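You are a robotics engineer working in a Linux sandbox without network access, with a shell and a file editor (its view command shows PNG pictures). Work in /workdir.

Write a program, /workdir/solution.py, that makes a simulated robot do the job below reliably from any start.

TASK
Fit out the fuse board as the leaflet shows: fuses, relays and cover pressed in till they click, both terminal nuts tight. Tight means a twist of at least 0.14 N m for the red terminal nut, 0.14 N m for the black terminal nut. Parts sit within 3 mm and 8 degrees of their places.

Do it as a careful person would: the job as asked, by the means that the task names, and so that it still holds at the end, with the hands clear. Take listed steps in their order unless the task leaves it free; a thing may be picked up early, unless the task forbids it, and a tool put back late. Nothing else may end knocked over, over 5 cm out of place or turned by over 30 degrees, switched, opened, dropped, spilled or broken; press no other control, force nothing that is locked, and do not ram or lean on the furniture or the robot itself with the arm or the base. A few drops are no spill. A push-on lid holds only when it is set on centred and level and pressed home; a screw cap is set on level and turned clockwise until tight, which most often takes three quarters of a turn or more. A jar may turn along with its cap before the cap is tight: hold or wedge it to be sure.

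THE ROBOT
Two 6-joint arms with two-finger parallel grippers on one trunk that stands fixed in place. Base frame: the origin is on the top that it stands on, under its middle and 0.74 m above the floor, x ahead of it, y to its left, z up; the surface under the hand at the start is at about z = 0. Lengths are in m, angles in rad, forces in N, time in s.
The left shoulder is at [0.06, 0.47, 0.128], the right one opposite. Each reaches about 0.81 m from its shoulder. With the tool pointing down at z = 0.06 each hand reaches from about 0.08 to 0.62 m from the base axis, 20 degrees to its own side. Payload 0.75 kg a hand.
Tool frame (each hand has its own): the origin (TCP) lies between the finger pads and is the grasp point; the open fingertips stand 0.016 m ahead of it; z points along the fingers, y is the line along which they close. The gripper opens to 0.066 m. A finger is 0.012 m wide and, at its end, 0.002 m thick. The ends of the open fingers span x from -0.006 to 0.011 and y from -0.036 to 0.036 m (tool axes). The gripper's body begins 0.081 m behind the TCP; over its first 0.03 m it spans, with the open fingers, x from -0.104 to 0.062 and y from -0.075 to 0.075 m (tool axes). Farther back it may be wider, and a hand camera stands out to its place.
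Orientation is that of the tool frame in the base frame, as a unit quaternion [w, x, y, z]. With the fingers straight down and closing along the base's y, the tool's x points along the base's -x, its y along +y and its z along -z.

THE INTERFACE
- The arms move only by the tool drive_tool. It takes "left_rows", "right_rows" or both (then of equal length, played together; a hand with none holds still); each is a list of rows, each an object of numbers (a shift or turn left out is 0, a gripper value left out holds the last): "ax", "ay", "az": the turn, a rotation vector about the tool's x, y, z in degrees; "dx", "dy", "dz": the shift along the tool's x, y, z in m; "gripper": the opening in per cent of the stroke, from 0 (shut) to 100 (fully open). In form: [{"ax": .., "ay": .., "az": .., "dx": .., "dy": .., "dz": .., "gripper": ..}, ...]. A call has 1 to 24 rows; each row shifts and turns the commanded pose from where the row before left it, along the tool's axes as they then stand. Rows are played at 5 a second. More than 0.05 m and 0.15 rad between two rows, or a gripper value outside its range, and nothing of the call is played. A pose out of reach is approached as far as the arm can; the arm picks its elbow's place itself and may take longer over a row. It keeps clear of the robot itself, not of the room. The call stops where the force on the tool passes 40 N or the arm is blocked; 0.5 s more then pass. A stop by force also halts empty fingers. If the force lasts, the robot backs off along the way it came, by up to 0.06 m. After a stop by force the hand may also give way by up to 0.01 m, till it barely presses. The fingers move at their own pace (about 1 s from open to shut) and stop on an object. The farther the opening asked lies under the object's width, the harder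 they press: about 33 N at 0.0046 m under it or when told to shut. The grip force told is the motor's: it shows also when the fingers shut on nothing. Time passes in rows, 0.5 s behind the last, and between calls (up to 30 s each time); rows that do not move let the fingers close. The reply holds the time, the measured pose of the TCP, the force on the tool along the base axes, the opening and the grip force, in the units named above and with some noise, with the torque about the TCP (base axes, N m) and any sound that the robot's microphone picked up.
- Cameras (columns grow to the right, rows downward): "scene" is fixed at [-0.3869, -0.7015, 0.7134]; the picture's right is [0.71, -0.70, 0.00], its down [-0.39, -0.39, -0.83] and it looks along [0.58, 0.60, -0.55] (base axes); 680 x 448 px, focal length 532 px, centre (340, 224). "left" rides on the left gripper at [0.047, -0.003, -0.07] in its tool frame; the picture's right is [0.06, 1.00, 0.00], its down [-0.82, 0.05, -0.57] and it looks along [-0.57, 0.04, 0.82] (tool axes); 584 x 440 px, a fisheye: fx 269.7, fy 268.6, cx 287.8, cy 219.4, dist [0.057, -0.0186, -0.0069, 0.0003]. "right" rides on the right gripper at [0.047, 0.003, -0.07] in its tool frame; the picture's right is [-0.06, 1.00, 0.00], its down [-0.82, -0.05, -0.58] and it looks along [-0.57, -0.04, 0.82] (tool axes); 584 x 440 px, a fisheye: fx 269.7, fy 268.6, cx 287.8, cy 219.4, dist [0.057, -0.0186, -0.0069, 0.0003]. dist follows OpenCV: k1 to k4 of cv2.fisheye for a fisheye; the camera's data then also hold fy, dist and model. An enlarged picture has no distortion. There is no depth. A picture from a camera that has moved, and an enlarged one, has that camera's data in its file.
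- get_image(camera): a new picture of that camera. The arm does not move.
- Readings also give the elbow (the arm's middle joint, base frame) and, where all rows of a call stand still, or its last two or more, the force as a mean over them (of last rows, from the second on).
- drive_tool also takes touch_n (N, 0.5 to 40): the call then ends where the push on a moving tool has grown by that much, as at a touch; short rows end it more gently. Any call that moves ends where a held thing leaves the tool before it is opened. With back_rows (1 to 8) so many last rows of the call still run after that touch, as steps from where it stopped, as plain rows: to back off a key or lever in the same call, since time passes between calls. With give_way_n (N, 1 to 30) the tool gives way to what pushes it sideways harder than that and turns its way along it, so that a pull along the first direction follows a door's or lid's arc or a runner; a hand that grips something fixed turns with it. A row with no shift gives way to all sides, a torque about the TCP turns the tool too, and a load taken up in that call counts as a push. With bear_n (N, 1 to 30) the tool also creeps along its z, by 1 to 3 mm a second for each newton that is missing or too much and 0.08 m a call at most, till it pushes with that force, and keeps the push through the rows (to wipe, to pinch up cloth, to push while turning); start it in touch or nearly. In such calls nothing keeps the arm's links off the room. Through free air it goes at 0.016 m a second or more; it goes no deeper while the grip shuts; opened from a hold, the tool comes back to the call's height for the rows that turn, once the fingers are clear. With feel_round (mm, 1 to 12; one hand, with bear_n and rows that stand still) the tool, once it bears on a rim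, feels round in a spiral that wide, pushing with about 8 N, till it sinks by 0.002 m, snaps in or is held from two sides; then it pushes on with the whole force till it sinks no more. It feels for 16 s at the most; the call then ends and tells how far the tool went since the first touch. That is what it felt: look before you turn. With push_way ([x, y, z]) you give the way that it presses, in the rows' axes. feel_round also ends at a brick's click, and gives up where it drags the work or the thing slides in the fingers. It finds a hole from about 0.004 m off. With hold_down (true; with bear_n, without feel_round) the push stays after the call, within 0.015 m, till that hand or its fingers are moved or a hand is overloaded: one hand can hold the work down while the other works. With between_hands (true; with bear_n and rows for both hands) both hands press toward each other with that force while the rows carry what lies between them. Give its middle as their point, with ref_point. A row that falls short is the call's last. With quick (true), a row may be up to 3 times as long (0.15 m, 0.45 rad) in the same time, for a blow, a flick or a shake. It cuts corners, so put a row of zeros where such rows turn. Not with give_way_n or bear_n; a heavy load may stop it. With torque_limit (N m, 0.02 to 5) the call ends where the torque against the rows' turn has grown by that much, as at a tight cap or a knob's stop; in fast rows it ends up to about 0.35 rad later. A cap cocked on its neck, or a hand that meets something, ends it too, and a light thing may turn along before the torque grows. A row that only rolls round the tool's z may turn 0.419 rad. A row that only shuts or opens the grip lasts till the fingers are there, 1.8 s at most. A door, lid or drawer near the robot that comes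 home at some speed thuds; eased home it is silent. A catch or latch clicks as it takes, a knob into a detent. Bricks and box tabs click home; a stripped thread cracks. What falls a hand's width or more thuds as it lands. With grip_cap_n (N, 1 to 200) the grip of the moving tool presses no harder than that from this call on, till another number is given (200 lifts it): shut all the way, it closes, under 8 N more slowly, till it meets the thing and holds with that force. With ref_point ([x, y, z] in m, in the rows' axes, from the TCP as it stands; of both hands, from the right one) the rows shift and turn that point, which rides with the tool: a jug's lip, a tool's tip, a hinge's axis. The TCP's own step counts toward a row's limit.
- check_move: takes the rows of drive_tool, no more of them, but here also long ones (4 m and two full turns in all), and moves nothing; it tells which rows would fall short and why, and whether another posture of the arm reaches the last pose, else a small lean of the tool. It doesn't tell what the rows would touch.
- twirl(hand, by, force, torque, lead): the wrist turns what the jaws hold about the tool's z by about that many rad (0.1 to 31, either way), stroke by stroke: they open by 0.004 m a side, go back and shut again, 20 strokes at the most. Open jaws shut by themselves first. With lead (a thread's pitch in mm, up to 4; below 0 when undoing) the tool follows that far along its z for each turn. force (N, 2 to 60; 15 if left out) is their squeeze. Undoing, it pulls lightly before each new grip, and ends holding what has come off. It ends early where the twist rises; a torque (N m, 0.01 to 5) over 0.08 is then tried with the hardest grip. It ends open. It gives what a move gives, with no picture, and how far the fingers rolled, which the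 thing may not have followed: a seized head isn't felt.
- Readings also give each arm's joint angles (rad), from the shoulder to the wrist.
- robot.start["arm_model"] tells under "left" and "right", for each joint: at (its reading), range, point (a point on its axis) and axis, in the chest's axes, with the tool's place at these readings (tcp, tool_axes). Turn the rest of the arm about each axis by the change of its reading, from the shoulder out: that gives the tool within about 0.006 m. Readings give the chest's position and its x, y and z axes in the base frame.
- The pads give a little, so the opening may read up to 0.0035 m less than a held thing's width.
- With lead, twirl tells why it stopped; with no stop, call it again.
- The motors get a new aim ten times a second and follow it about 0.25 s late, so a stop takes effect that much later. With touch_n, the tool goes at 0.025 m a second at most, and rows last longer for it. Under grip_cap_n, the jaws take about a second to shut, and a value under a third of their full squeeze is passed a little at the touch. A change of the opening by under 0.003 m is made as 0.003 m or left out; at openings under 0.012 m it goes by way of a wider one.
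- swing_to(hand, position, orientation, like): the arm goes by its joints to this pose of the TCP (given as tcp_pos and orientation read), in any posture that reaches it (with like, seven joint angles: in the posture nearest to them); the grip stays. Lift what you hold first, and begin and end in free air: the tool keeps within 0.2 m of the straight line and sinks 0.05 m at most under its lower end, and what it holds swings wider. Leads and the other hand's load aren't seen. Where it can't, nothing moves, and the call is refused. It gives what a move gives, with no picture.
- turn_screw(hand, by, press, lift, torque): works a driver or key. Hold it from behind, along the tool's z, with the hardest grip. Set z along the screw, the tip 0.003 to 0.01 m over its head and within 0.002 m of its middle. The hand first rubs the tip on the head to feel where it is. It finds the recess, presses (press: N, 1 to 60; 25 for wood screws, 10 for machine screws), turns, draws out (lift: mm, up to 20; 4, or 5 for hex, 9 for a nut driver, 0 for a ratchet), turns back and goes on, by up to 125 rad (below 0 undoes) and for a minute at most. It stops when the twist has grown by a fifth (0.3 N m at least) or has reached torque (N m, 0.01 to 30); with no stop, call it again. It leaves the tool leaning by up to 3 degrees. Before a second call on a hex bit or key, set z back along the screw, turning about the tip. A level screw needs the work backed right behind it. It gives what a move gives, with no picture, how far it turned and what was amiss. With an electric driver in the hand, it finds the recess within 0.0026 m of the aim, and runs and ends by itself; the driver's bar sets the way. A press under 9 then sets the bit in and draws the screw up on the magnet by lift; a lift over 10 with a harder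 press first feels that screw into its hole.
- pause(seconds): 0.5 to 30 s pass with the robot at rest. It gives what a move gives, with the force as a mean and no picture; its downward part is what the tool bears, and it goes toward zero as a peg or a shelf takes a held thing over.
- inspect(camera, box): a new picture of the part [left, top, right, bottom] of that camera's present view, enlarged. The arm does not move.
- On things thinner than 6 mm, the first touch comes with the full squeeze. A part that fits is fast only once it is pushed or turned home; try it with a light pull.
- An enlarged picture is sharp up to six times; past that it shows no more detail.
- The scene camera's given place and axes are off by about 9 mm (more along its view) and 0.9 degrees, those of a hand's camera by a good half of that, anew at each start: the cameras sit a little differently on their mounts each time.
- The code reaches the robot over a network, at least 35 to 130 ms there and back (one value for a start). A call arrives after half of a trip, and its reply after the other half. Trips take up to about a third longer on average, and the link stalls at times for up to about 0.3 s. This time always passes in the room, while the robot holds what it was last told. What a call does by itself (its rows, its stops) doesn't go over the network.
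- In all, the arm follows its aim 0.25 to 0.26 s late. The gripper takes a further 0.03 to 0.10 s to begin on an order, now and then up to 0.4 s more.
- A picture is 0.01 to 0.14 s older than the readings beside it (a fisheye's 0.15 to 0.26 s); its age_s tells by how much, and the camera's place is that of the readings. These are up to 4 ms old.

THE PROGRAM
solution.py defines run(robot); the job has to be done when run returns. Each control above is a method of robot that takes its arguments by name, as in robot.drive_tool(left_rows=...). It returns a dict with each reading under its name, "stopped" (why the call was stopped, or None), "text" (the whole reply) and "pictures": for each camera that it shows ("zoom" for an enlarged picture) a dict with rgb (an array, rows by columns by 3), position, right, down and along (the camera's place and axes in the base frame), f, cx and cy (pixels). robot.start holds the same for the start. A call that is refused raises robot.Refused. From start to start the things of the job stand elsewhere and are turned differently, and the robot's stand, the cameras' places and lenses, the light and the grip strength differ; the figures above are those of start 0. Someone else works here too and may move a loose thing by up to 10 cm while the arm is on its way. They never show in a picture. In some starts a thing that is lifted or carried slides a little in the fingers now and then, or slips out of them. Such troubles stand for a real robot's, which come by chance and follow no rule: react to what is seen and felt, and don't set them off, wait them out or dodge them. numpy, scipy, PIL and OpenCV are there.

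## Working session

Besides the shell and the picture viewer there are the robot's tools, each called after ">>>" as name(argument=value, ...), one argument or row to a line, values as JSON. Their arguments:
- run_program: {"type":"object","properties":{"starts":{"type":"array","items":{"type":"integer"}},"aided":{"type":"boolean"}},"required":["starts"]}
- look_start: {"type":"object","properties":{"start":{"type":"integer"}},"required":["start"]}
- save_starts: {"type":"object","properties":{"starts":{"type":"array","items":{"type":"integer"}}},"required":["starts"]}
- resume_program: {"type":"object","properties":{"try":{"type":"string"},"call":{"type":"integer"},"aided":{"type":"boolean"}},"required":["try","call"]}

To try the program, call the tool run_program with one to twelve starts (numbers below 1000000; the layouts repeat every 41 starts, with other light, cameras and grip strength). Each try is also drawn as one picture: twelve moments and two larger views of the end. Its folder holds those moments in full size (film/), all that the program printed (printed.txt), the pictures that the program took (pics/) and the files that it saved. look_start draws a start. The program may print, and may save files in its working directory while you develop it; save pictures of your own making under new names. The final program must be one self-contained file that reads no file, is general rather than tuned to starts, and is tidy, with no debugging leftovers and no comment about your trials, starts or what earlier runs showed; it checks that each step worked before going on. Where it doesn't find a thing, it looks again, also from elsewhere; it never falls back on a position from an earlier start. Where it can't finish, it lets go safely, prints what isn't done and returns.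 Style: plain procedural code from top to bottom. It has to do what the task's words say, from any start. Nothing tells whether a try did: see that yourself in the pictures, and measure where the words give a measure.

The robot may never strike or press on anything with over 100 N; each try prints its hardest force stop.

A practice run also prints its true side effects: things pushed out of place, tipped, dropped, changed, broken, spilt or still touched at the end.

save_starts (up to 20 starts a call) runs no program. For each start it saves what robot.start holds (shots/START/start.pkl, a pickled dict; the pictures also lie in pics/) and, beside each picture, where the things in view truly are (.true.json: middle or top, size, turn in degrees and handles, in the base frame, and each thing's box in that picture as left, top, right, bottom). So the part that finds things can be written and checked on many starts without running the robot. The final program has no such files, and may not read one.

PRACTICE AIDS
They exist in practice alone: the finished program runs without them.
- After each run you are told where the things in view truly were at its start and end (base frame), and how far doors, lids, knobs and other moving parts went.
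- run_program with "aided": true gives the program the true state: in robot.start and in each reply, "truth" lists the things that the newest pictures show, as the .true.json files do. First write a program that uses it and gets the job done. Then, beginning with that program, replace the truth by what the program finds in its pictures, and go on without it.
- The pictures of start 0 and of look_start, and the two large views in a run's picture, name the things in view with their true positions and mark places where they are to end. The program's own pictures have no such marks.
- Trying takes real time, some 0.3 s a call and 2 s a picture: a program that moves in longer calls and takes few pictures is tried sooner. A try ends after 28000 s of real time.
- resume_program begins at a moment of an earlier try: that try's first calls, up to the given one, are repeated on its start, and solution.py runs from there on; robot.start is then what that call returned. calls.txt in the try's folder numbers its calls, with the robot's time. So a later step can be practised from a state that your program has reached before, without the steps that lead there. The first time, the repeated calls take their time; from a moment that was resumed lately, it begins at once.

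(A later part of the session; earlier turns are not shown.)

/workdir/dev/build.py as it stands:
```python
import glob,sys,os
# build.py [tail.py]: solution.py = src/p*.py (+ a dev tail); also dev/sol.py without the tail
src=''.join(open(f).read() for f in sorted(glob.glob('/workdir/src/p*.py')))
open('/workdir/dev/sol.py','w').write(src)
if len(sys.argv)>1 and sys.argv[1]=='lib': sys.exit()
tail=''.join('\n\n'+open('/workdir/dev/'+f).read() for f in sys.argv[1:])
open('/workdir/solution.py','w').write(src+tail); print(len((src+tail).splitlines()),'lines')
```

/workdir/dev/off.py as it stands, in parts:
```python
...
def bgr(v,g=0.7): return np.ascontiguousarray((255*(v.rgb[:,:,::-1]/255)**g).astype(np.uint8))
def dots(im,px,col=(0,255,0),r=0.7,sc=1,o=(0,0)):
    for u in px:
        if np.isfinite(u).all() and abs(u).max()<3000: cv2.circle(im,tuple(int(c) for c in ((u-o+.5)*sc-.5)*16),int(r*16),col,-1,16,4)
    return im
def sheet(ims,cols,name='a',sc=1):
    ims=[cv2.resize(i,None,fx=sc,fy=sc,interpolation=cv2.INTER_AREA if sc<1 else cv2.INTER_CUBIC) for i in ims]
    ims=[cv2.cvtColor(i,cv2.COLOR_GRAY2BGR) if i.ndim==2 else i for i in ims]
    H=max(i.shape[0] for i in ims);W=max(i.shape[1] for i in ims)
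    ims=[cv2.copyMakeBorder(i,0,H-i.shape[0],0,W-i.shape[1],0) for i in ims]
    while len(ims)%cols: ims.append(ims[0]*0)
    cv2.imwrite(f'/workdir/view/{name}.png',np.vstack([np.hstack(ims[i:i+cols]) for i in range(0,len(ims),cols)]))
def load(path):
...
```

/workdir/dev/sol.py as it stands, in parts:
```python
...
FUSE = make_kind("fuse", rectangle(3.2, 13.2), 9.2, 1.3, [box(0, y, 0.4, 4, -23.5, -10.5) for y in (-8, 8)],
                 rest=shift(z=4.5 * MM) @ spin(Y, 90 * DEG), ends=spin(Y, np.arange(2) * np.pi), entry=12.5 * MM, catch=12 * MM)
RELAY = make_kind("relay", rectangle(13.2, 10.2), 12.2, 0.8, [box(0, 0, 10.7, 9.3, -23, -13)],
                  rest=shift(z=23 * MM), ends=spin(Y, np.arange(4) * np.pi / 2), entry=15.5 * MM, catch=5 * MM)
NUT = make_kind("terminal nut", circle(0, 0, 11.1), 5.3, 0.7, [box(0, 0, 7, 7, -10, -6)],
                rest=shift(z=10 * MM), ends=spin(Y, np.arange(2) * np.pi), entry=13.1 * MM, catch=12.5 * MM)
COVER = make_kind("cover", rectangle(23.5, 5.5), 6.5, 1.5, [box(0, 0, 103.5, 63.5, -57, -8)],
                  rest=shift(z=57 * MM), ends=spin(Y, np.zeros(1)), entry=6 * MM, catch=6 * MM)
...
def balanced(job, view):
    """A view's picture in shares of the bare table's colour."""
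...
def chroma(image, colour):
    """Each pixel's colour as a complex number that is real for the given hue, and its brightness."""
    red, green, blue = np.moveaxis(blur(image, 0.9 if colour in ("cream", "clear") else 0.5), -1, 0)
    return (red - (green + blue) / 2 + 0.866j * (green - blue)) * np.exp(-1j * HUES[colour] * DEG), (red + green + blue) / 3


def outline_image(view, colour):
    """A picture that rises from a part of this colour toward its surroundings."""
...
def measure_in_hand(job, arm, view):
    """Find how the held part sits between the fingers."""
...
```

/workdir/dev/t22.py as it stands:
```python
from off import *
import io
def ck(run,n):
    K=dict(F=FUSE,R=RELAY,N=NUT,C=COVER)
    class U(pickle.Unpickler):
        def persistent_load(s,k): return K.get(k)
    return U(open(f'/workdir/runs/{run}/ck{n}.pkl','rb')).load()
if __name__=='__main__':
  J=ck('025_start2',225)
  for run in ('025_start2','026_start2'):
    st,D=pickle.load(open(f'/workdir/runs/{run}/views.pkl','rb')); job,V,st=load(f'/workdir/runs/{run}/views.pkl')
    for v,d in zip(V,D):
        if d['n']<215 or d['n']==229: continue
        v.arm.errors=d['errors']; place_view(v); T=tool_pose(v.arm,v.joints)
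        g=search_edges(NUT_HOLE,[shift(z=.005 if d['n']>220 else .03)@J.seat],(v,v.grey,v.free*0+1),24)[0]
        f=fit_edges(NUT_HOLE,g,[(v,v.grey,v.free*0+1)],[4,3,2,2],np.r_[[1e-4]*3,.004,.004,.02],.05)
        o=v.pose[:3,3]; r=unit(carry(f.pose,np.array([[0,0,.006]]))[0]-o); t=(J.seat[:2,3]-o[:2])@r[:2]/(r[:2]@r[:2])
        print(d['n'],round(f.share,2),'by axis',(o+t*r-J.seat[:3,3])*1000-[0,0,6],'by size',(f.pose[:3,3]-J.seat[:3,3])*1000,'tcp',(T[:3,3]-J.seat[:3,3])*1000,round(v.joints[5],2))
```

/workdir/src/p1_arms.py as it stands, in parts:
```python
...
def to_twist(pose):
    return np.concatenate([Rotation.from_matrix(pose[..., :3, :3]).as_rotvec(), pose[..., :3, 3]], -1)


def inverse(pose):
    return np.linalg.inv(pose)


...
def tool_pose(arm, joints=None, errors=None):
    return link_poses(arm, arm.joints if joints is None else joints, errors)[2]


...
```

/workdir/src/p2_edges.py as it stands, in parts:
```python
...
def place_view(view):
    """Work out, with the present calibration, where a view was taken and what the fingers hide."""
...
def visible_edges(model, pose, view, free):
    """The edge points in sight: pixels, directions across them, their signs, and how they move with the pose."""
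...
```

```bash
cd /workdir; for s in 3 10 13; do echo == $s; grep -v "^CK" runs/030_start$s/printed.txt | cut -c1-150 | grep -E "PART|Setback|stage|pick|RECOVER|END|Not|fitted|Could" ; done; grep -n "43\.\|force" runs/030_start3/log.txt | grep -i stop | cut -c1-500 | head
```

```text
== 3
PART 0 blue fuse 44@111
  pick 48@120 left cost 6.2 [169.69  -0.    60.09 -14.83   0.     6.39] 0.041
PART 1 red fuse 69@171
  pick 73@178 left cost 6.0 [  -0.   -138.01   -0.     15.37    0.      8.1 ] 0.041
PART 2 orange fuse 95@225
  stage [ 46.73 -80.93  46.73 475.   400.     4.5 ] cpu 11
  pick 99@230 left cost 3.9 [-127.29    0.    127.29   14.3    -0.      9.  ] 0.041
  pick 116@269 left cost 5.2 [  -0.   -144.01   -0.     14.44    0.      9.66] 0.041
PART 3 green fuse 136@303
  stage [-46.73  80.93  46.73 225.    25.     4.5 ] cpu 26
  pick 140@309 left cost 3.6 [127.29  -0.   127.29 -14.3    0.    -4.5 ] 0.041
  pick 161@369 left cost 6.7 [166.31  -0.    68.89 -15.77   0.    11.53] 0.041
PART 4 yellow fuse 180@410
  stage [ 90.74  52.39 -90.74 475.   400.     4.5 ] cpu 8
  pick 184@416 left cost 3.6 [127.29  -0.   127.29 -14.3    0.    -4.5 ] 0.041
  pick 203@453 left cost 5.3 [  -0.   -144.01   -0.     14.44    0.      9.66] 0.041
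PART 5 green fuse 223@484
  pick 227@490 left cost 11.9 [162.48  -0.    77.5  -15.78   0.    12.78] 0.041
Setback with the green fuse: the fingers did not get it.
  RECOVER 236@505
PART 5 green fuse 238@508
  stage [-23.51  87.76  23.51 175.   225.     4.5 ] cpu 14
  pick 246@522 left cost 4.2 [  0.    90.01   0.   -14.3    0.     9.  ] 0.041
Setback with the green fuse: the left arm was stopped: stopped in row 3 (left hand): the force on the tool passed its limit at 43 N (the readings are 
  RECOVER 254@552
PART 5 green fuse 254@552
  pick 258@557 left cost 11.4 [162.48  -0.    77.5  -16.89   0.     9.81] 0.041
Setback with the green fuse: the fingers did not get it.
  RECOVER 267@573
PART 5 green fuse 269@576
  stage [-46.73 -80.93 -46.73 475.   400.     4.5 ] cpu 10
  pick 277@589 left cost 4.3 [ -0.   -90.01  -0.    14.3    0.    -4.5 ] 0.041
  pick 294@624 left cost 5.6 [171.2   -0.    55.63 -14.4    0.    12.16] 0.041
PART 6 yellow fuse 316@661
  pick 320@667 left cost 6.4 [169.69  -0.    60.09 -15.01   0.    11.39] 0.041
PART 7 orange fuse 339@710
  pick 343@715 left cost 6.0 [171.2   -0.    55.63 -14.4    0.    12.16] 0.041
PART 8 cream relay 367@757
  pick 371@765 left cost 3.0 [179.33  -0.    15.69  -5.26   0.    12.58] 0.034
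PART 9 black relay 391@798
  pick 395@808 left cost 2.4 [-180.01    0.      0.     -4.5     0.     13.3 ] 0.034
PART 10 black terminal nut 412@843
  pick 416@850 left cost 2.6 [-46.59 173.88   0.    -0.    -0.    10.3 ] 0.036
PART 11 red terminal nut 500@1055
  pick 506@1069 right cost 2.8 [  0.   180.01   0.    -0.     0.    10.3 ] 0.036
PART 12 clear cover 587@1265
  pick 591@1271 right cost 4.8 [169.16  -0.    61.57  -9.7    0.     9.22] 0.026
The fuse board is fitted out.
END t 1313.7 calls 612 pics 129 {'thud': 0, 'pop': 0, 'crack': 0, 'left the tool': 0, 'snap': 11}
== 10
PART 0 blue fuse 26@59
  stage [ 23.51 -87.76  23.51 225.   300.     4.5 ] cpu 5
  pick 31@76 left cost 4.1 [ -0.   -90.01  -0.    14.3    0.    -4.5 ] 0.041
  pick 51@113 left cost 5.1 [  -0.   -135.01   -0.     14.71    0.      8.34] 0.041
PART 1 red fuse 70@152
  stage [-90.74  52.39  90.74 500.   425.     4.5 ] cpu 6
  pick 74@159 left cost 3.8 [127.29  -0.   127.29 -14.3    0.    -4.5 ] 0.041
  pick 95@196 left cost 5.2 [169.69  -0.    60.09 -14.38   0.    10.61] 0.041
PART 2 orange fuse 115@238
  stage [ -0.   -90.01  -0.   225.   -75.     4.5 ] cpu 17
  pick 120@251 right cost 4.6 [  0.   -80.01   0.    13.77   0.   -10.04] 0.041
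  pick 139@304 right cost 5.3 [  -0.   -144.01   -0.     14.44    0.      9.66] 0.041
PART 3 green fuse 162@345
  stage [-69.29  69.29  69.29 500.   375.     4.5 ] cpu 5
  pick 167@357 left cost 4.2 [137.9   -0.   115.71 -15.33   0.     1.18] 0.041
  pick 186@392 left cost 5.1 [168.06  -0.    64.51 -14.47   0.    11.59] 0.041
Setback with the green fuse: it does not go in.
  RECOVER 233@473
PART 3 green fuse 241@490
  pick 245@495 left cost 5.2 [169.69  -0.    60.09 -14.38   0.    10.61] 0.041
Setback with the green fuse: it does not go in.
  RECOVER 290@558
PART 3 green fuse 298@574
  pick 302@579 left cost 5.2 [169.69  -0.    60.09 -14.38   0.    10.61] 0.041
PART 4 yellow fuse 350@656
  pick 354@663 left cost 4.9 [168.06  -0.    64.51 -14.7    0.     7.36] 0.041
PART 5 green fuse 374@703
  stage [-46.73  80.93  46.73 175.   175.     4.5 ] cpu 4
  pick 378@708 left cost 3.6 [127.29  -0.   127.29 -14.3    0.    -4.5 ] 0.041
  pick 395@737 left cost 5.9 [171.2   -0.    55.63 -14.4    0.    12.16] 0.041
Setback with the green fuse: it does not go in.
  RECOVER 442@810
PART 5 green fuse 450@827
  pick 454@832 left cost 5.9 [171.2   -0.    55.63 -14.4    0.    12.16] 0.041
PART 6 yellow fuse 486@887
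  pick 490@892 left cost 8.0 [166.31  -0.    68.89 -14.71   0.    12.59] 0.041
PART 7 orange fuse 511@933
  pick 515@940 left cost 9.5 [171.2   -0.    55.63 -15.06   0.     7.97] 0.035
PART 8 cream relay 537@992
  pick 541@997 left cost 2.6 [179.33  -0.    15.69  -5.26   0.    12.58] 0.034
PART 9 black relay 562@1038
  pick 566@1046 left cost 3.6 [  -0.   -160.01   -0.      7.71    0.     12.41] 0.034
PART 10 black terminal nut 590@1095
  pick 595@1107 right cost 2.4 [ 90.01 155.9   -0.    -0.     0.    10.3 ] 0.036
PART 11 red terminal nut 681@1304
  pick 685@1309 right cost 2.5 [-127.29  127.29    0.     -0.     -0.     10.3 ] 0.036
PART 12 clear cover 776@1520
  pick 780@1526 right cost 3.2 [  -0.   -170.01   -0.      6.74    0.     12.32] 0.026
The fuse board is fitted out.
END t 1562.9 calls 804 pics 153 {'thud': 0, 'pop': 0, 'crack': 0, 'left the tool': 0, 'snap': 11}
== 13
PART 0 blue fuse 32@88
  pick 37@105 left cost 5.5 [171.2   -0.    55.63 -14.44   0.     9.66] 0.041
PART 1 red fuse 61@146
  pick 65@153 left cost 6.0 [171.2   -0.    55.63 -14.44   0.     9.66] 0.041
PART 2 orange fuse 88@192
  pick 92@197 left cost 5.4 [169.69  -0.    60.09 -14.38   0.    10.61] 0.041
PART 3 green fuse 116@243
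  stage [  69.29   69.29  -69.29  475.   -250.      4.5 ] cpu 8
  pick 121@255 right cost 5.4 [137.9   -0.   115.71 -15.33   0.     1.18] 0.041
  pick 140@294 right cost 5.3 [  -0.   -144.01   -0.     14.44    0.      9.66] 0.041
Setback with the green fuse: it does not go in.
  RECOVER 192@366
PART 3 green fuse 200@382
  pick 204@388 right cost 4.8 [  -0.   -138.01   -0.     14.7     0.      7.36] 0.041
PART 4 yellow fuse 230@429
  pick 235@442 left cost 6.4 [166.31  -0.    68.89 -15.41   0.     9.05] 0.041
PART 5 green fuse 256@487
  stage [ 23.51  87.76 -23.51 125.    50.     4.5 ] cpu 8
  pick 260@493 left cost 3.6 [127.29  -0.   127.29 -14.3    0.    -4.5 ] 0.041
  pick 278@531 right cost 5.7 [  -0.   -144.01   -0.     14.4     0.     12.16] 0.041
Setback with the green fuse: it does not go in.
  RECOVER 333@630
PART 5 green fuse 341@647
  pick 348@662 right cost 5.6 [  -0.   -144.01   -0.     14.4     0.     12.16] 0.041
Setback with the green fuse: it does not go in.
  RECOVER 402@742
PART 5 green fuse 410@760
  pick 416@773 right cost 5.3 [  -0.   -144.01   -0.     13.81    0.     11.35] 0.041
Setback with the green fuse: it does not go in.
  RECOVER 470@869
PART 5 green fuse 478@886
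  pick 484@899 right cost 5.7 [  -0.   -144.01   -0.     14.4     0.     12.16] 0.041
PART 6 yellow fuse 523@965
  stage [ -0.   -90.01  -0.   225.    75.     4.5 ] cpu 9
  pick 528@976 left cost 3.6 [-127.29    0.    127.29   14.3    -0.      9.  ] 0.041
  pick 546@1010 left cost 5.6 [  -0.   -144.01   -0.     14.4     0.     12.16] 0.041
PART 7 orange fuse 567@1056
  stage [ 23.51 -87.76  23.51 225.   250.     4.5 ] cpu 5
  pick 571@1064 left cost 4.1 [-127.29    0.    127.29   14.3    -0.      9.  ] 0.041
  pick 589@1095 left cost 5.8 [  -0.   -144.01   -0.     14.4     0.     12.16] 0.041
PART 8 cream relay 612@1135
  pick 616@1143 left cost 3.3 [177.28  -0.    31.26  -7.71   0.    12.41] 0.034
PART 9 black relay 637@1178
  pick 641@1183 left cost 3.9 [  -0.   -150.01   -0.      7.95    0.     10.77] 0.034
PART 10 black terminal nut 669@1246
  pick 675@1260 right cost 2.2 [  0.   180.01   0.    -0.     0.    10.3 ] 0.036
PART 11 red terminal nut 756@1460
  pick 760@1467 right cost 2.3 [  0.   180.01   0.    -0.     0.    10.3 ] 0.036
PART 12 clear cover 837@1660
  pick 841@1665 right cost 2.6 [  0.   180.01   0.     4.5    0.    12.3 ] 0.026
The fuse board is fitted out.
END t 1700.1 calls 864 pics 156 {'thud': 0, 'pop': 0, 'crack': 0, 'left the tool': 0, 'snap': 11}
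254:254 551.6 drive_tool left glide<pick_up<g<fetch {'left_rows': 3} [0.2441, 0.393, 0.0188] [-4.1, 1.2, 9.7] [-0.06, 0.16, -0.1] 0.0406 ['stopped in row 3 (left hand): the force on the tool passed its limit at 43 N (the readings are from after the stop); the commanded pose is now the measured one']
```

```bash
cd /workdir; awk '/PART 3 green/{f=1} /PART 4/{f=0} f' runs/030_start10/printed.txt | grep -v ^CK | cut -c1-190; echo; awk '/PART 2 /{f=1} /PART 3/{f=0} f' runs/030_start10/printed.txt | grep -v ^CK | cut -c1-190 | tail -9
```

```text
PART 3 green fuse 162@345
  exam 167@357 (array([483.63, 102.84,   4.7 ]), 'zaxis', array([-0.69,  0.72,  0.  ]), 'sure', 0.07)
  stage [-69.29  69.29  69.29 500.   375.     4.5 ] cpu 5
  pick 167@357 left cost 4.2 [137.9   -0.   115.71 -15.33   0.     1.18] 0.041
    inhand 176@376 0.85 [ 0.17 -0.15  0.01 -0.1   0.06  0.12]
    refit [-0.56  0.1   0.07  0.73  0.49 -1.07] w 0.0277
    inhand 178@379 0.74 [-0.1  -0.14 -0.05 -0.49  0.03  0.36]
  exam 186@392 (array([499.28, 375.11,   4.81]), 'zaxis', array([0., 1., 0.]), 'sure', 0.07)
  pick 186@392 left cost 5.1 [168.06  -0.    64.51 -14.47   0.    11.59] 0.041
    inhand 193@403 0.67 [-0.1  -0.4  -0.43 -0.45  0.06  1.55]
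    refit [-0.54 -0.64  0.32  0.28  0.35 -1.85] w 0.0277
    inhand 196@411 0.76 [  0.21 -15.55   0.26   3.19  -0.16  -0.31]
    inhand 198@413 0.83 [-0.03  0.1   0.08 -0.04 -0.01  0.26]
    board [0.36 0.06 0.28]
    lined 199@414 [-0.08  0.    0.24  0.01 -0.24 15.31] 3 
    crept 200@416 [-0.02  0.1  -0.31  1.42  1.25  5.38] 3 
    pressed 205@422 [ 0.26  0.27 -0.73  0.19  2.86  0.11] 3 
    crept 206@425 [ 0.17  0.49 -0.92  0.28  2.47 24.92] 3 
    inhand 207@425 0.81 [-0.01  0.12 -0.01 -0.03 -0.07 -0.35]
    inhand 209@426 0.71 [-0.03  0.11 -0.11 -0.03  0.04  0.5 ]
    board [0.32 0.09 0.11]
    lined 210@427 [-0.07 -0.17  0.19  0.55  0.47 14.24] 3 
    crept 211@429 [-0.07 -0.    0.21 -0.36 -0.56  7.66] 3 
    pressed 216@435 [ 0.13  0.09 -0.22 -0.86 -1.44  0.3 ] 3 
    crept 217@438 [ 0.22  0.22 -0.11 -1.66 -2.12 27.23] 3 
    inhand 218@438 0.71 [-0.04  0.06  0.36 -0.08  0.05  0.41]
    inhand 220@439 0.83 [-0.01  0.12  0.04 -0.07 -0.02 -0.26]
    board [0.37 0.14 0.11]
    lined 224@444 [-0.39  0.57  0.08 -0.13  0.39 14.86] 3 
    crept 225@446 [-0.17 -0.32 -0.33  2.16  0.5   9.22] 3 
    felt 227@465 [ 1.48 -3.11  4.03 -6.25  7.14 -1.45] 3 stopped in row 2 (left hand): the force on the tool changed 
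    pressed 232@470 [ 1.   -3.21  5.   -6.14  6.78 -1.63] 3 
    crept 233@473 [ 0.85 -2.61  4.63 -7.74  5.16 23.07] 3 
Setback with the green fuse: it does not go in.
  RECOVER 233@473
    inhand 237@485 0.7 [-0.2  19.6  -0.03 -3.16  0.04  0.78]
PART 3 green fuse 241@490
  exam 245@495 (array([497.86, 375.08,   4.67]), 'zaxis', array([0., 1., 0.]), 'sure', 0.13)
  pick 245@495 left cost 5.2 [169.69  -0.    60.09 -14.38   0.    10.61] 0.041
    inhand 253@507 0.68 [-0.08 -0.07 -0.01 -0.34 -0.08  1.43]
    refit [ 0.25 -0.57  0.25  0.03 -0.36 -1.34] w 0.0277
    inhand 256@514 0.79 [  0.03 -15.88  -0.06   3.17  -0.03  -0.81]
    inhand 258@517 0.91 [-0.04 -0.34  0.22 -0.08 -0.1   0.12]
    board [0.54 0.04 0.26]
    lined 259@518 [ 0.1  -0.23  0.05  0.34  0.37 15.64] 3 
    crept 260@520 [-0.04  0.27 -0.03 -0.32 -0.51  3.77] 3 
    pressed 265@525 [ 0.17  0.26 -0.22  0.28 -0.26 -0.04] 3 
    crept 266@528 [ 0.04  0.48 -0.25 -0.22 -0.18 24.66] 3 
    inhand 267@528 0.94 [-0.04 -0.1   0.07 -0.02  0.07  0.48]
    inhand 269@530 0.88 [-0.06 -0.01 -0.04 -0.01 -0.01 -0.34]
    board [0.59 0.31 0.23]
    lined 270@531 [-0.01 -0.12 -0.13  0.39 -0.39 16.22] 3 
    crept 271@533 [-0.12  0.29  0.04 -0.85 -0.4   5.37] 3 
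    pressed 276@539 [-0.13  0.47  0.14 -2.56 -1.12 -1.51] 3 
    crept 277@542 [-0.23  0.95  0.35 -3.66 -0.9  24.2 ] 3 
    inhand 278@542 0.98 [ 0.12 -0.03 -0.11 -0.64  0.05  2.66]
    inhand 280@543 0.97 [-0.03 -0.14  0.12 -0.02 -0.08 -0.16]
    board [0.64 0.09 0.24]
    lined 283@547 [-0.05 -0.05 -0.06  0.41  0.62 15.57] 3 
    crept 284@549 [-0.07  0.12  0.14 -2.29  0.07  4.78] 3 
    pressed 289@554 [-0.09  0.62  0.23 -5.05 -0.69 -1.6 ] 3 
    crept 290@558 [-0.24  0.83  0.27 -5.45 -0.61 25.11] 3 
Setback with the green fuse: it does not go in.
  RECOVER 290@558
    inhand 294@569 0.88 [ 0.04  1.32 -0.97 -1.66  0.27  1.07]
PART 3 green fuse 298@574
  exam 302@579 (array([495.66, 381.84,   4.7 ]), 'zaxis', array([0.03, 1.  , 0.  ]), 'sure', 0.13)
  pick 302@579 left cost 5.2 [169.69  -0.    60.09 -14.38   0.    10.61] 0.041
    inhand 312@593 0.64 [-0.46 -0.37  0.08 -0.07 -0.04  0.57]
    refit [-1.2  -0.28 -0.05 -0.09  0.03 -0.99] w 0.0277
    inhand 315@601 0.91 [  0.09 -15.67  -0.09   3.06  -0.17  -0.74]
    inhand 317@603 0.95 [-0.1  -0.31  0.12  0.    0.04  0.2 ]
    board [0.31 0.19 0.  ]
    lined 320@607 [-0.17 -0.04 -0.38 -0.13 -0.06 15.37] 3 
    crept 321@609 [ 0.16 -0.1   0.05  0.2   0.81  7.36] 3 
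    pressed 326@614 [ 0.04 -0.09  0.71 -1.38  1.   -0.08] 3 
    crept 327@617 [ 0.1   0.05  0.96 -2.34  1.42 26.53] 3 
    inhand 328@617 0.94 [-0.14 -0.19  0.51 -0.24 -0.03  0.73]
    inhand 330@619 0.94 [ 0.02 -0.03 -0.08  0.01  0.03  0.48]
    board [0.27 0.19 0.2 ]
    lined 333@622 [ 0.03 -0.06  0.09  0.36  0.54 14.55] 3 
    crept 334@624 [ 0.06 -0.03  0.04 -1.13 -0.49  8.02] 3 
    pressed 339@630 [ 0.15  0.14  0.42 -2.65 -1.11  0.03] 3 
    crept 340@632 [ 0.28  0.37  0.76 -3.49 -0.32 27.71] 3 
    inhand 341@632 0.98 [ 0.14  0.19 -0.3  -0.29  0.04  1.14]
    inhand 343@634 0.95 [ 0.07 -0.08  0.14 -0.04  0.   -0.28]
    board [ 0.45 -0.2   0.24]
    lined 346@638 [ 0.01  0.19  0.13  0.57  0.09 14.77] 3 
    crept 347@639 [ 0.28 -0.56  0.12  2.39  1.64 12.58] 3 
    felt 348@652 [ 0.26 -0.94  0.01  3.47  0.68 -0.74] 4 stopped in row 2 (left hand): it sank and bears again, or is

    inhand 148@319 0.85 [-0.55 -0.01  0.52  2.11 -0.09  0.96]
    refit [-0.18 -0.31  0.03 -2.41 -1.83 -1.11] w 0.0277
    inhand 150@324 0.86 [ 0.65 -0.46 -0.4  -0.04  0.1   0.25]
    inhand 152@326 0.85 [ 0.22 -0.54 -0.27  0.09  0.02  0.01]
    board [0.15 0.75 1.45]
    lined 154@328 [-0.08 -0.1   0.07  0.23  0.64 15.7 ] 2 
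    crept 155@330 [-0.15 -0.02  0.07 -0.3  -0.72  9.84] 2 
    felt 156@336 [ 0.25  0.94 -0.12 -2.25 -0.76  4.39] 2 stopped in row 2 (right hand): it sank and bears again, or i
    pressed 160@342 [ 0.28  0.88  0.2  -1.35 -0.91 -0.31] 3 
```

```bash
cd /workdir; cat dev/t21.py; cat dev/ed.py
```

```text
from off import *
import sys
run=sys.argv[1]
st,D=pickle.load(open(f'/workdir/runs/{run}/views.pkl','rb')); job,V,st=load(f'/workdir/runs/{run}/views.pkl')
ims=[]
for v,d in list(zip(V,D))[-int(sys.argv[2]):]:
    im=bgr(v,.6); im=cv2.resize(im[70:250,185:405],None,fx=2.2,fy=2.2,interpolation=cv2.INTER_CUBIC); cv2.putText(im,str(d['n']),(5,20),0,.7,(0,255,255),2)
    ims.append(im)
sheet(ims,3)
def sub(f,a,b,n=1):
    f='/workdir/src/'+f; s=open(f).read(); assert s.count(a)==n,(f,a,s.count(a)); open(f,'w').write(s.replace(a,b))
def func(f,name,new):
    """replace top-level def name (up to the next top-level statement)"""
    import re
    f='/workdir/src/'+f; s=open(f).read(); m=re.search(r'^def %s\(.*?(?=^\S|\Z)'%name,s,re.S|re.M); assert m,(f,name)
    tail='\n\n\n' if m.end()<len(s) else '\n'
    open(f,'w').write(s[:m.start()]+(new.strip('\n')+tail if new.strip() else '')+s[m.end():])
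def app(f,t): open('/workdir/src/'+f,'a').write(t)
```

```bash
cd /workdir/dev; cat > t23.py <<'E'
from off import *
import sys
run=sys.argv[1]; ns=[int(x) for x in sys.argv[2:]]
st,D=pickle.load(open(f'/workdir/runs/{run}/views.pkl','rb')); job,V,st=load(f'/workdir/runs/{run}/views.pkl')
ims=[]
K=dict(fuse=FUSE,relay=RELAY,cover=COVER); K['terminal nut']=NUT
for i,(v,d) in enumerate(zip(V,D)):
    if d['n'] not in ns: continue
    v.arm.errors=d['errors']; place_view(v)
    o=np.array([185,70]); sc=2.2
    im=bgr(v,.6); im=cv2.resize(im[70:290,185:405],None,fx=sc,fy=sc,interpolation=cv2.INTER_CUBIC); cv2.putText(im,str(d['n']),(5,20),0,.7,(0,255,255),2)
    if d['held'] and i+1<len(D) and D[i+1]['in_hand'] is not None:
        k=K[d['held'][1]]; P=tool_pose(v.arm,v.joints)@D[i+1]['in_hand']
        dots(im,visible_edges(k.model,P,v,v.free*0+1).pixels,(255,0,255),.8,sc,o)
        dots(im,visible_edges(k.legs,P,v,v.free*0+1).pixels,(0,0,255),.8,sc,o)
    ims.append(im)
sheet(ims,3)
E
python3 t23.py 030_start10 193 196 198 207 253 256; sed -n 194,206p ../runs/030_start10/log.txt | cut -c1-260
```

```text
194 408.9 drive_tool left travel<put_in<fit_part<g {'left_rows': 24} [0.4032, 0.0472, 0.1539] [0.8, -0.2, -4.6] [0.01, 0.19, -0.13] 0.0277 []
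195 410.8 drive_tool left travel<put_in<fit_part<g {'left_rows': 7} [0.3839, 0.022, 0.0902] [-0.3, -0.7, 0.1] [-0.09, -0.13, 0.15] 0.0277 []
196 410.8 get_image left look<look<line_up<g<put_in<fit_part {'camera': 'left'}     
197 413.0 drive_tool left glide<line_up<g<put_in {'left_rows': 6} [0.3831, 0.0254, 0.0753] [-2.2, 2.2, 0.1] [0.06, 0.01, -0.06] 0.0277 []
198 413.0 get_image left look<look<line_up<g<put_in<fit_part {'camera': 'left'}     
199 414.4 drive_tool left glide<line_up<g<put_in {'left_rows': 3} [0.3823, 0.022, 0.0751] [-4.8, 5.0, -1.2] [-0.11, -0.02, 0.04] 0.0277 []
200 416.2 drive_tool left creep<g<put_in<fit_part {'left_rows': 6} [0.3838, 0.0206, 0.0652] [4.3, -3.2, -1.5] [0.06, 0.18, -0.06] 0.0277 []
201 417.8 drive_tool left press_home<g<put_in<fit_part<g {'left_rows': 5} [0.3856, 0.0217, 0.0603] [2.3, -0.4, 11.6] [0.1, -0.04, -0.04] 0.0277 []
202 418.7 drive_tool left press_home<g<put_in<fit_part<g {'left_rows': 2} [0.3855, 0.0219, 0.0601] [-1.5, 1.7, 16.2] [-0.31, -0.09, -0.05] 0.0277 []
203 419.7 drive_tool left press_home<g<put_in<fit_part<g {'left_rows': 2} [0.3855, 0.0219, 0.0601] [1.6, -0.6, 23.6] [-0.1, -0.06, -0.06] 0.0277 []
204 420.6 drive_tool left press_home<g<put_in<fit_part<g {'left_rows': 2} [0.3855, 0.0219, 0.06] [1.4, -0.8, 27.4] [-0.4, 0.12, -0.04] 0.0277 []
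205 421.8 drive_tool left press_home<g<put_in<fit_part<g {'left_rows': 3} [0.3854, 0.0218, 0.06] [-2.4, 4.5, 1.1] [-0.11, -0.02, 0.0] 0.0277 []
206 424.7 drive_tool left creep<g<put_in<fit_part {'left_rows': 12} [0.3854, 0.0216, 0.0848] [-0.5, 0.6, -2.6] [-0.08, -0.22, 0.07] 0.0277 []
```

View /workdir/view/a.png

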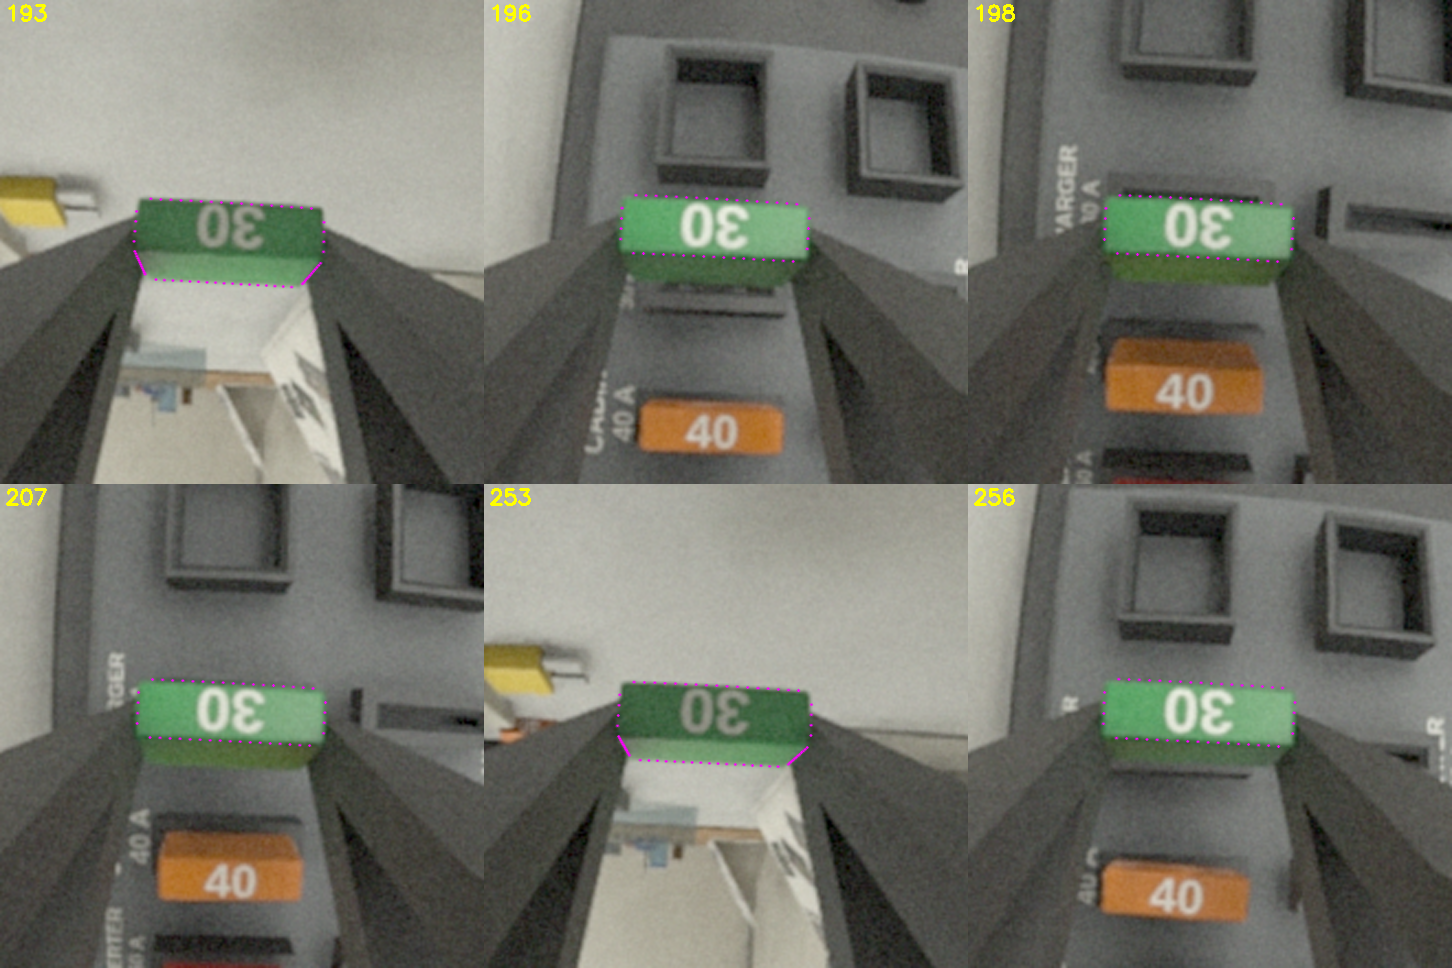

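```bash
cd /workdir/dev; python3 build.py lib; cat > t24.py <<'E'
# in-hand evaluation over recorded runs: each view measured from the pick's prior
from t22 import *
import sys,re
K=dict(fuse=FUSE,relay=RELAY,cover=COVER); K['terminal nut']=NUT
def cases(runs):
    for run in runs:
        st,D=pickle.load(open(f'/workdir/runs/{run}/views.pkl','rb')); job,V,st=load(f'/workdir/runs/{run}/views.pkl')
        n=sorted(int(re.findall(r'ck(\d+)',f)[0]) for f in glob.glob(f'/workdir/runs/{run}/ck*.pkl'))[-1]
        job.board=ck(run,n).board; prior=None
        for v,d in zip(V,D):
            if not d['held']: prior=None; continue
            if d['tag']=='pick_up': prior=d['in_hand']
            if prior is None: continue
            v.arm.errors=d['errors']; place_view(v); v.arm.width=v.width
            v.arm.held=Record(colour=d['held'][0],kind=K[d['held'][1]]); v.arm.in_hand=prior.copy()
            yield run,job,v,d,prior
def tw(p): return to_twist(p)*np.repeat([57.3,1000],3)
if __name__=='__main__':
    R={}
    for run,job,v,d,prior in cases(['030_start3','030_start10','030_start13']):
        if d['held'][1]!='fuse' and len(sys.argv)<2: continue
        f=sol.measure_in_hand(job,v.arm,v); t=tw(inverse(prior)@v.arm.in_hand)
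        if d['tag']=='pick_up': first=t; k=0
        k+=1
        if k<=3: R.setdefault((d['held'],d['tag']),[]).append(np.r_[t if k==1 else t-first,f.share if f else 0])
        if abs(t[1])>5 and k<=3: print(run,d['n'],d['held'],t)
    for k in sorted(R):
        a=np.array(R[k]); print(k,len(a),'mean',a.mean(0)[[1,3,5,6]],'sd',a.std(0)[[1,3,5,6]])
E
time python3 t24.py; cat > t25.py <<'E'
from t24 import *
ims=[]
for run,job,v,d,prior in cases(['030_start10','030_start13']):
    if (run[-2:],d['n']) in [('10',193),('10',196),('10',150),('10',60),('13',286),('13',284),('13',285)] or (d['tag']=='line_up' and d['held'][1]=='fuse' and len(ims)<12 and d['n']%7==0):
        v.balanced=balanced(job,v); c=np.s_[130:220,230:350]
        tint,level=chroma(v.balanced,d['held'][0]); o=outline_image(v,d['held'][0])
        s=tint/(level+.1)
        ims.append(np.hstack([bgr(v)[c]]+[cv2.cvtColor(np.clip(x[c]*255,0,255).astype(np.uint8),cv2.COLOR_GRAY2BGR) for x in (-o,s.real,np.abs(s.imag)*2)]))
sheet(ims,2,sc=1.5)
E
python3 t25.py
```

```text
030_start3 284 ('green', 'fuse') [ 0.21 13.28  0.26  0.09  0.09 -0.26]
030_start3 286 ('green', 'fuse') [ 0.24 12.43  0.34 -0.02  0.07 -0.19]
030_start3 307 ('green', 'fuse') [  0.72 -17.07  -0.35   3.67  -0.1   -1.24]
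030_start10 85 ('red', 'fuse') [ 0.04 -9.09  0.14  0.17  0.01  0.65]
030_start10 196 ('green', 'fuse') [ -0.4  -15.67  -0.11   2.71  -0.18   1.24]
030_start10 198 ('green', 'fuse') [  0.11 -16.15  -0.02   2.67  -0.12   1.53]
030_start10 256 ('green', 'fuse') [  0.05 -16.02  -0.1    2.84  -0.1    0.64]
030_start10 258 ('green', 'fuse') [  0.03 -11.43  -0.28   1.92  -0.19   0.87]
030_start10 315 ('green', 'fuse') [  0.1  -11.48  -0.31   2.34  -0.15  -0.53]
030_start10 317 ('green', 'fuse') [  0.01 -16.33   0.23   2.93  -0.12   0.09]
030_start10 406 ('green', 'fuse') [-0.04 -7.82 -0.06  1.19 -0.14  0.24]
030_start10 408 ('green', 'fuse') [  0.21 -13.41  -0.1    1.85  -0.11   0.7 ]
030_start10 464 ('green', 'fuse') [ 0.05 -8.52  0.21  1.36 -0.16  0.77]
030_start10 466 ('green', 'fuse') [ 0.21 -8.44  0.16  1.29 -0.09  1.4 ]
030_start13 50 ('blue', 'fuse') [  0.6  -10.77   0.62   1.6   -0.04   0.95]
030_start13 52 ('blue', 'fuse') [  0.56 -10.71   0.76   1.62  -0.03   0.95]
030_start13 79 ('red', 'fuse') [ 0.18 -5.23 -0.22  0.55 -0.11  0.27]
030_start13 154 ('green', 'fuse') [ 0.07 16.89 -0.14 -1.64 -0.08 -1.42]
030_start13 295 ('green', 'fuse') [ 0.08 15.19  0.13 -1.32 -0.06 -3.29]
030_start13 363 ('green', 'fuse') [-0.03 15.67 -0.29 -1.04 -0.1  -1.77]
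030_start13 431 ('green', 'fuse') [ 0.07 16.01 -0.07 -1.67 -0.12 -1.53]
030_start13 501 ('green', 'fuse') [-0.07 15.62  0.05 -1.47 -0.23 -3.26]
(('blue', 'fuse'), 'line_up') 6 mean [-3.79  0.62  0.59  0.9 ] sd [4.97 0.79 0.55 0.08]
(('blue', 'fuse'), 'pick_up') 4 mean [0.18 0.2  0.1  0.88] sd [0.31 0.2  0.83 0.07]
(('blue', 'fuse'), 'set_down') 1 mean [-0.81  0.33  0.12  0.94] sd [0. 0. 0. 0.]
(('green', 'fuse'), 'line_up') 26 mean [-2.15  0.4  -0.26  0.78] sd [11.12  2.17  0.54  0.13]
(('green', 'fuse'), 'pick_up') 19 mean [ 0.4   0.44 -0.05  0.75] sd [3.1  0.93 1.19 0.09]
(('green', 'fuse'), 'set_down') 6 mean [ 0.02 -0.26  0.12  0.77] sd [0.51 0.22 0.16 0.09]
(('orange', 'fuse'), 'line_up') 12 mean [0.46 0.16 0.02 0.85] sd [0.79 0.13 0.57 0.05]
(('orange', 'fuse'), 'pick_up') 9 mean [-0.21 -0.11  0.19  0.89] sd [0.64 0.94 1.31 0.05]
(('orange', 'fuse'), 'set_down') 3 mean [-0.11  0.06 -0.04  0.86] sd [0.19 0.08 0.03 0.03]
(('red', 'fuse'), 'line_up') 6 mean [-0.7   0.25  0.61  0.88] sd [2.24 0.31 0.38 0.07]
(('red', 'fuse'), 'pick_up') 4 mean [-2.47 -0.24 -0.23  0.91] sd [3.84 0.36 0.59 0.07]
(('red', 'fuse'), 'set_down') 1 mean [ 6.59  0.92 -0.28  0.83] sd [0. 0. 0. 0.]
(('yellow', 'fuse'), 'line_up') 12 mean [ 0.9  -0.42  0.4   0.9 ] sd [0.99 1.03 0.25 0.03]
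(('yellow', 'fuse'), 'pick_up') 8 mean [ 0.23  0.13 -0.21  0.94] sd [0.39 0.43 1.17 0.04]
(('yellow', 'fuse'), 'set_down') 2 mean [-0.2   0.18 -0.04  0.91] sd [0.22 0.23 0.05 0.08]
real	0m12.676s
user	0m10.688s
sys	0m1.970s
```

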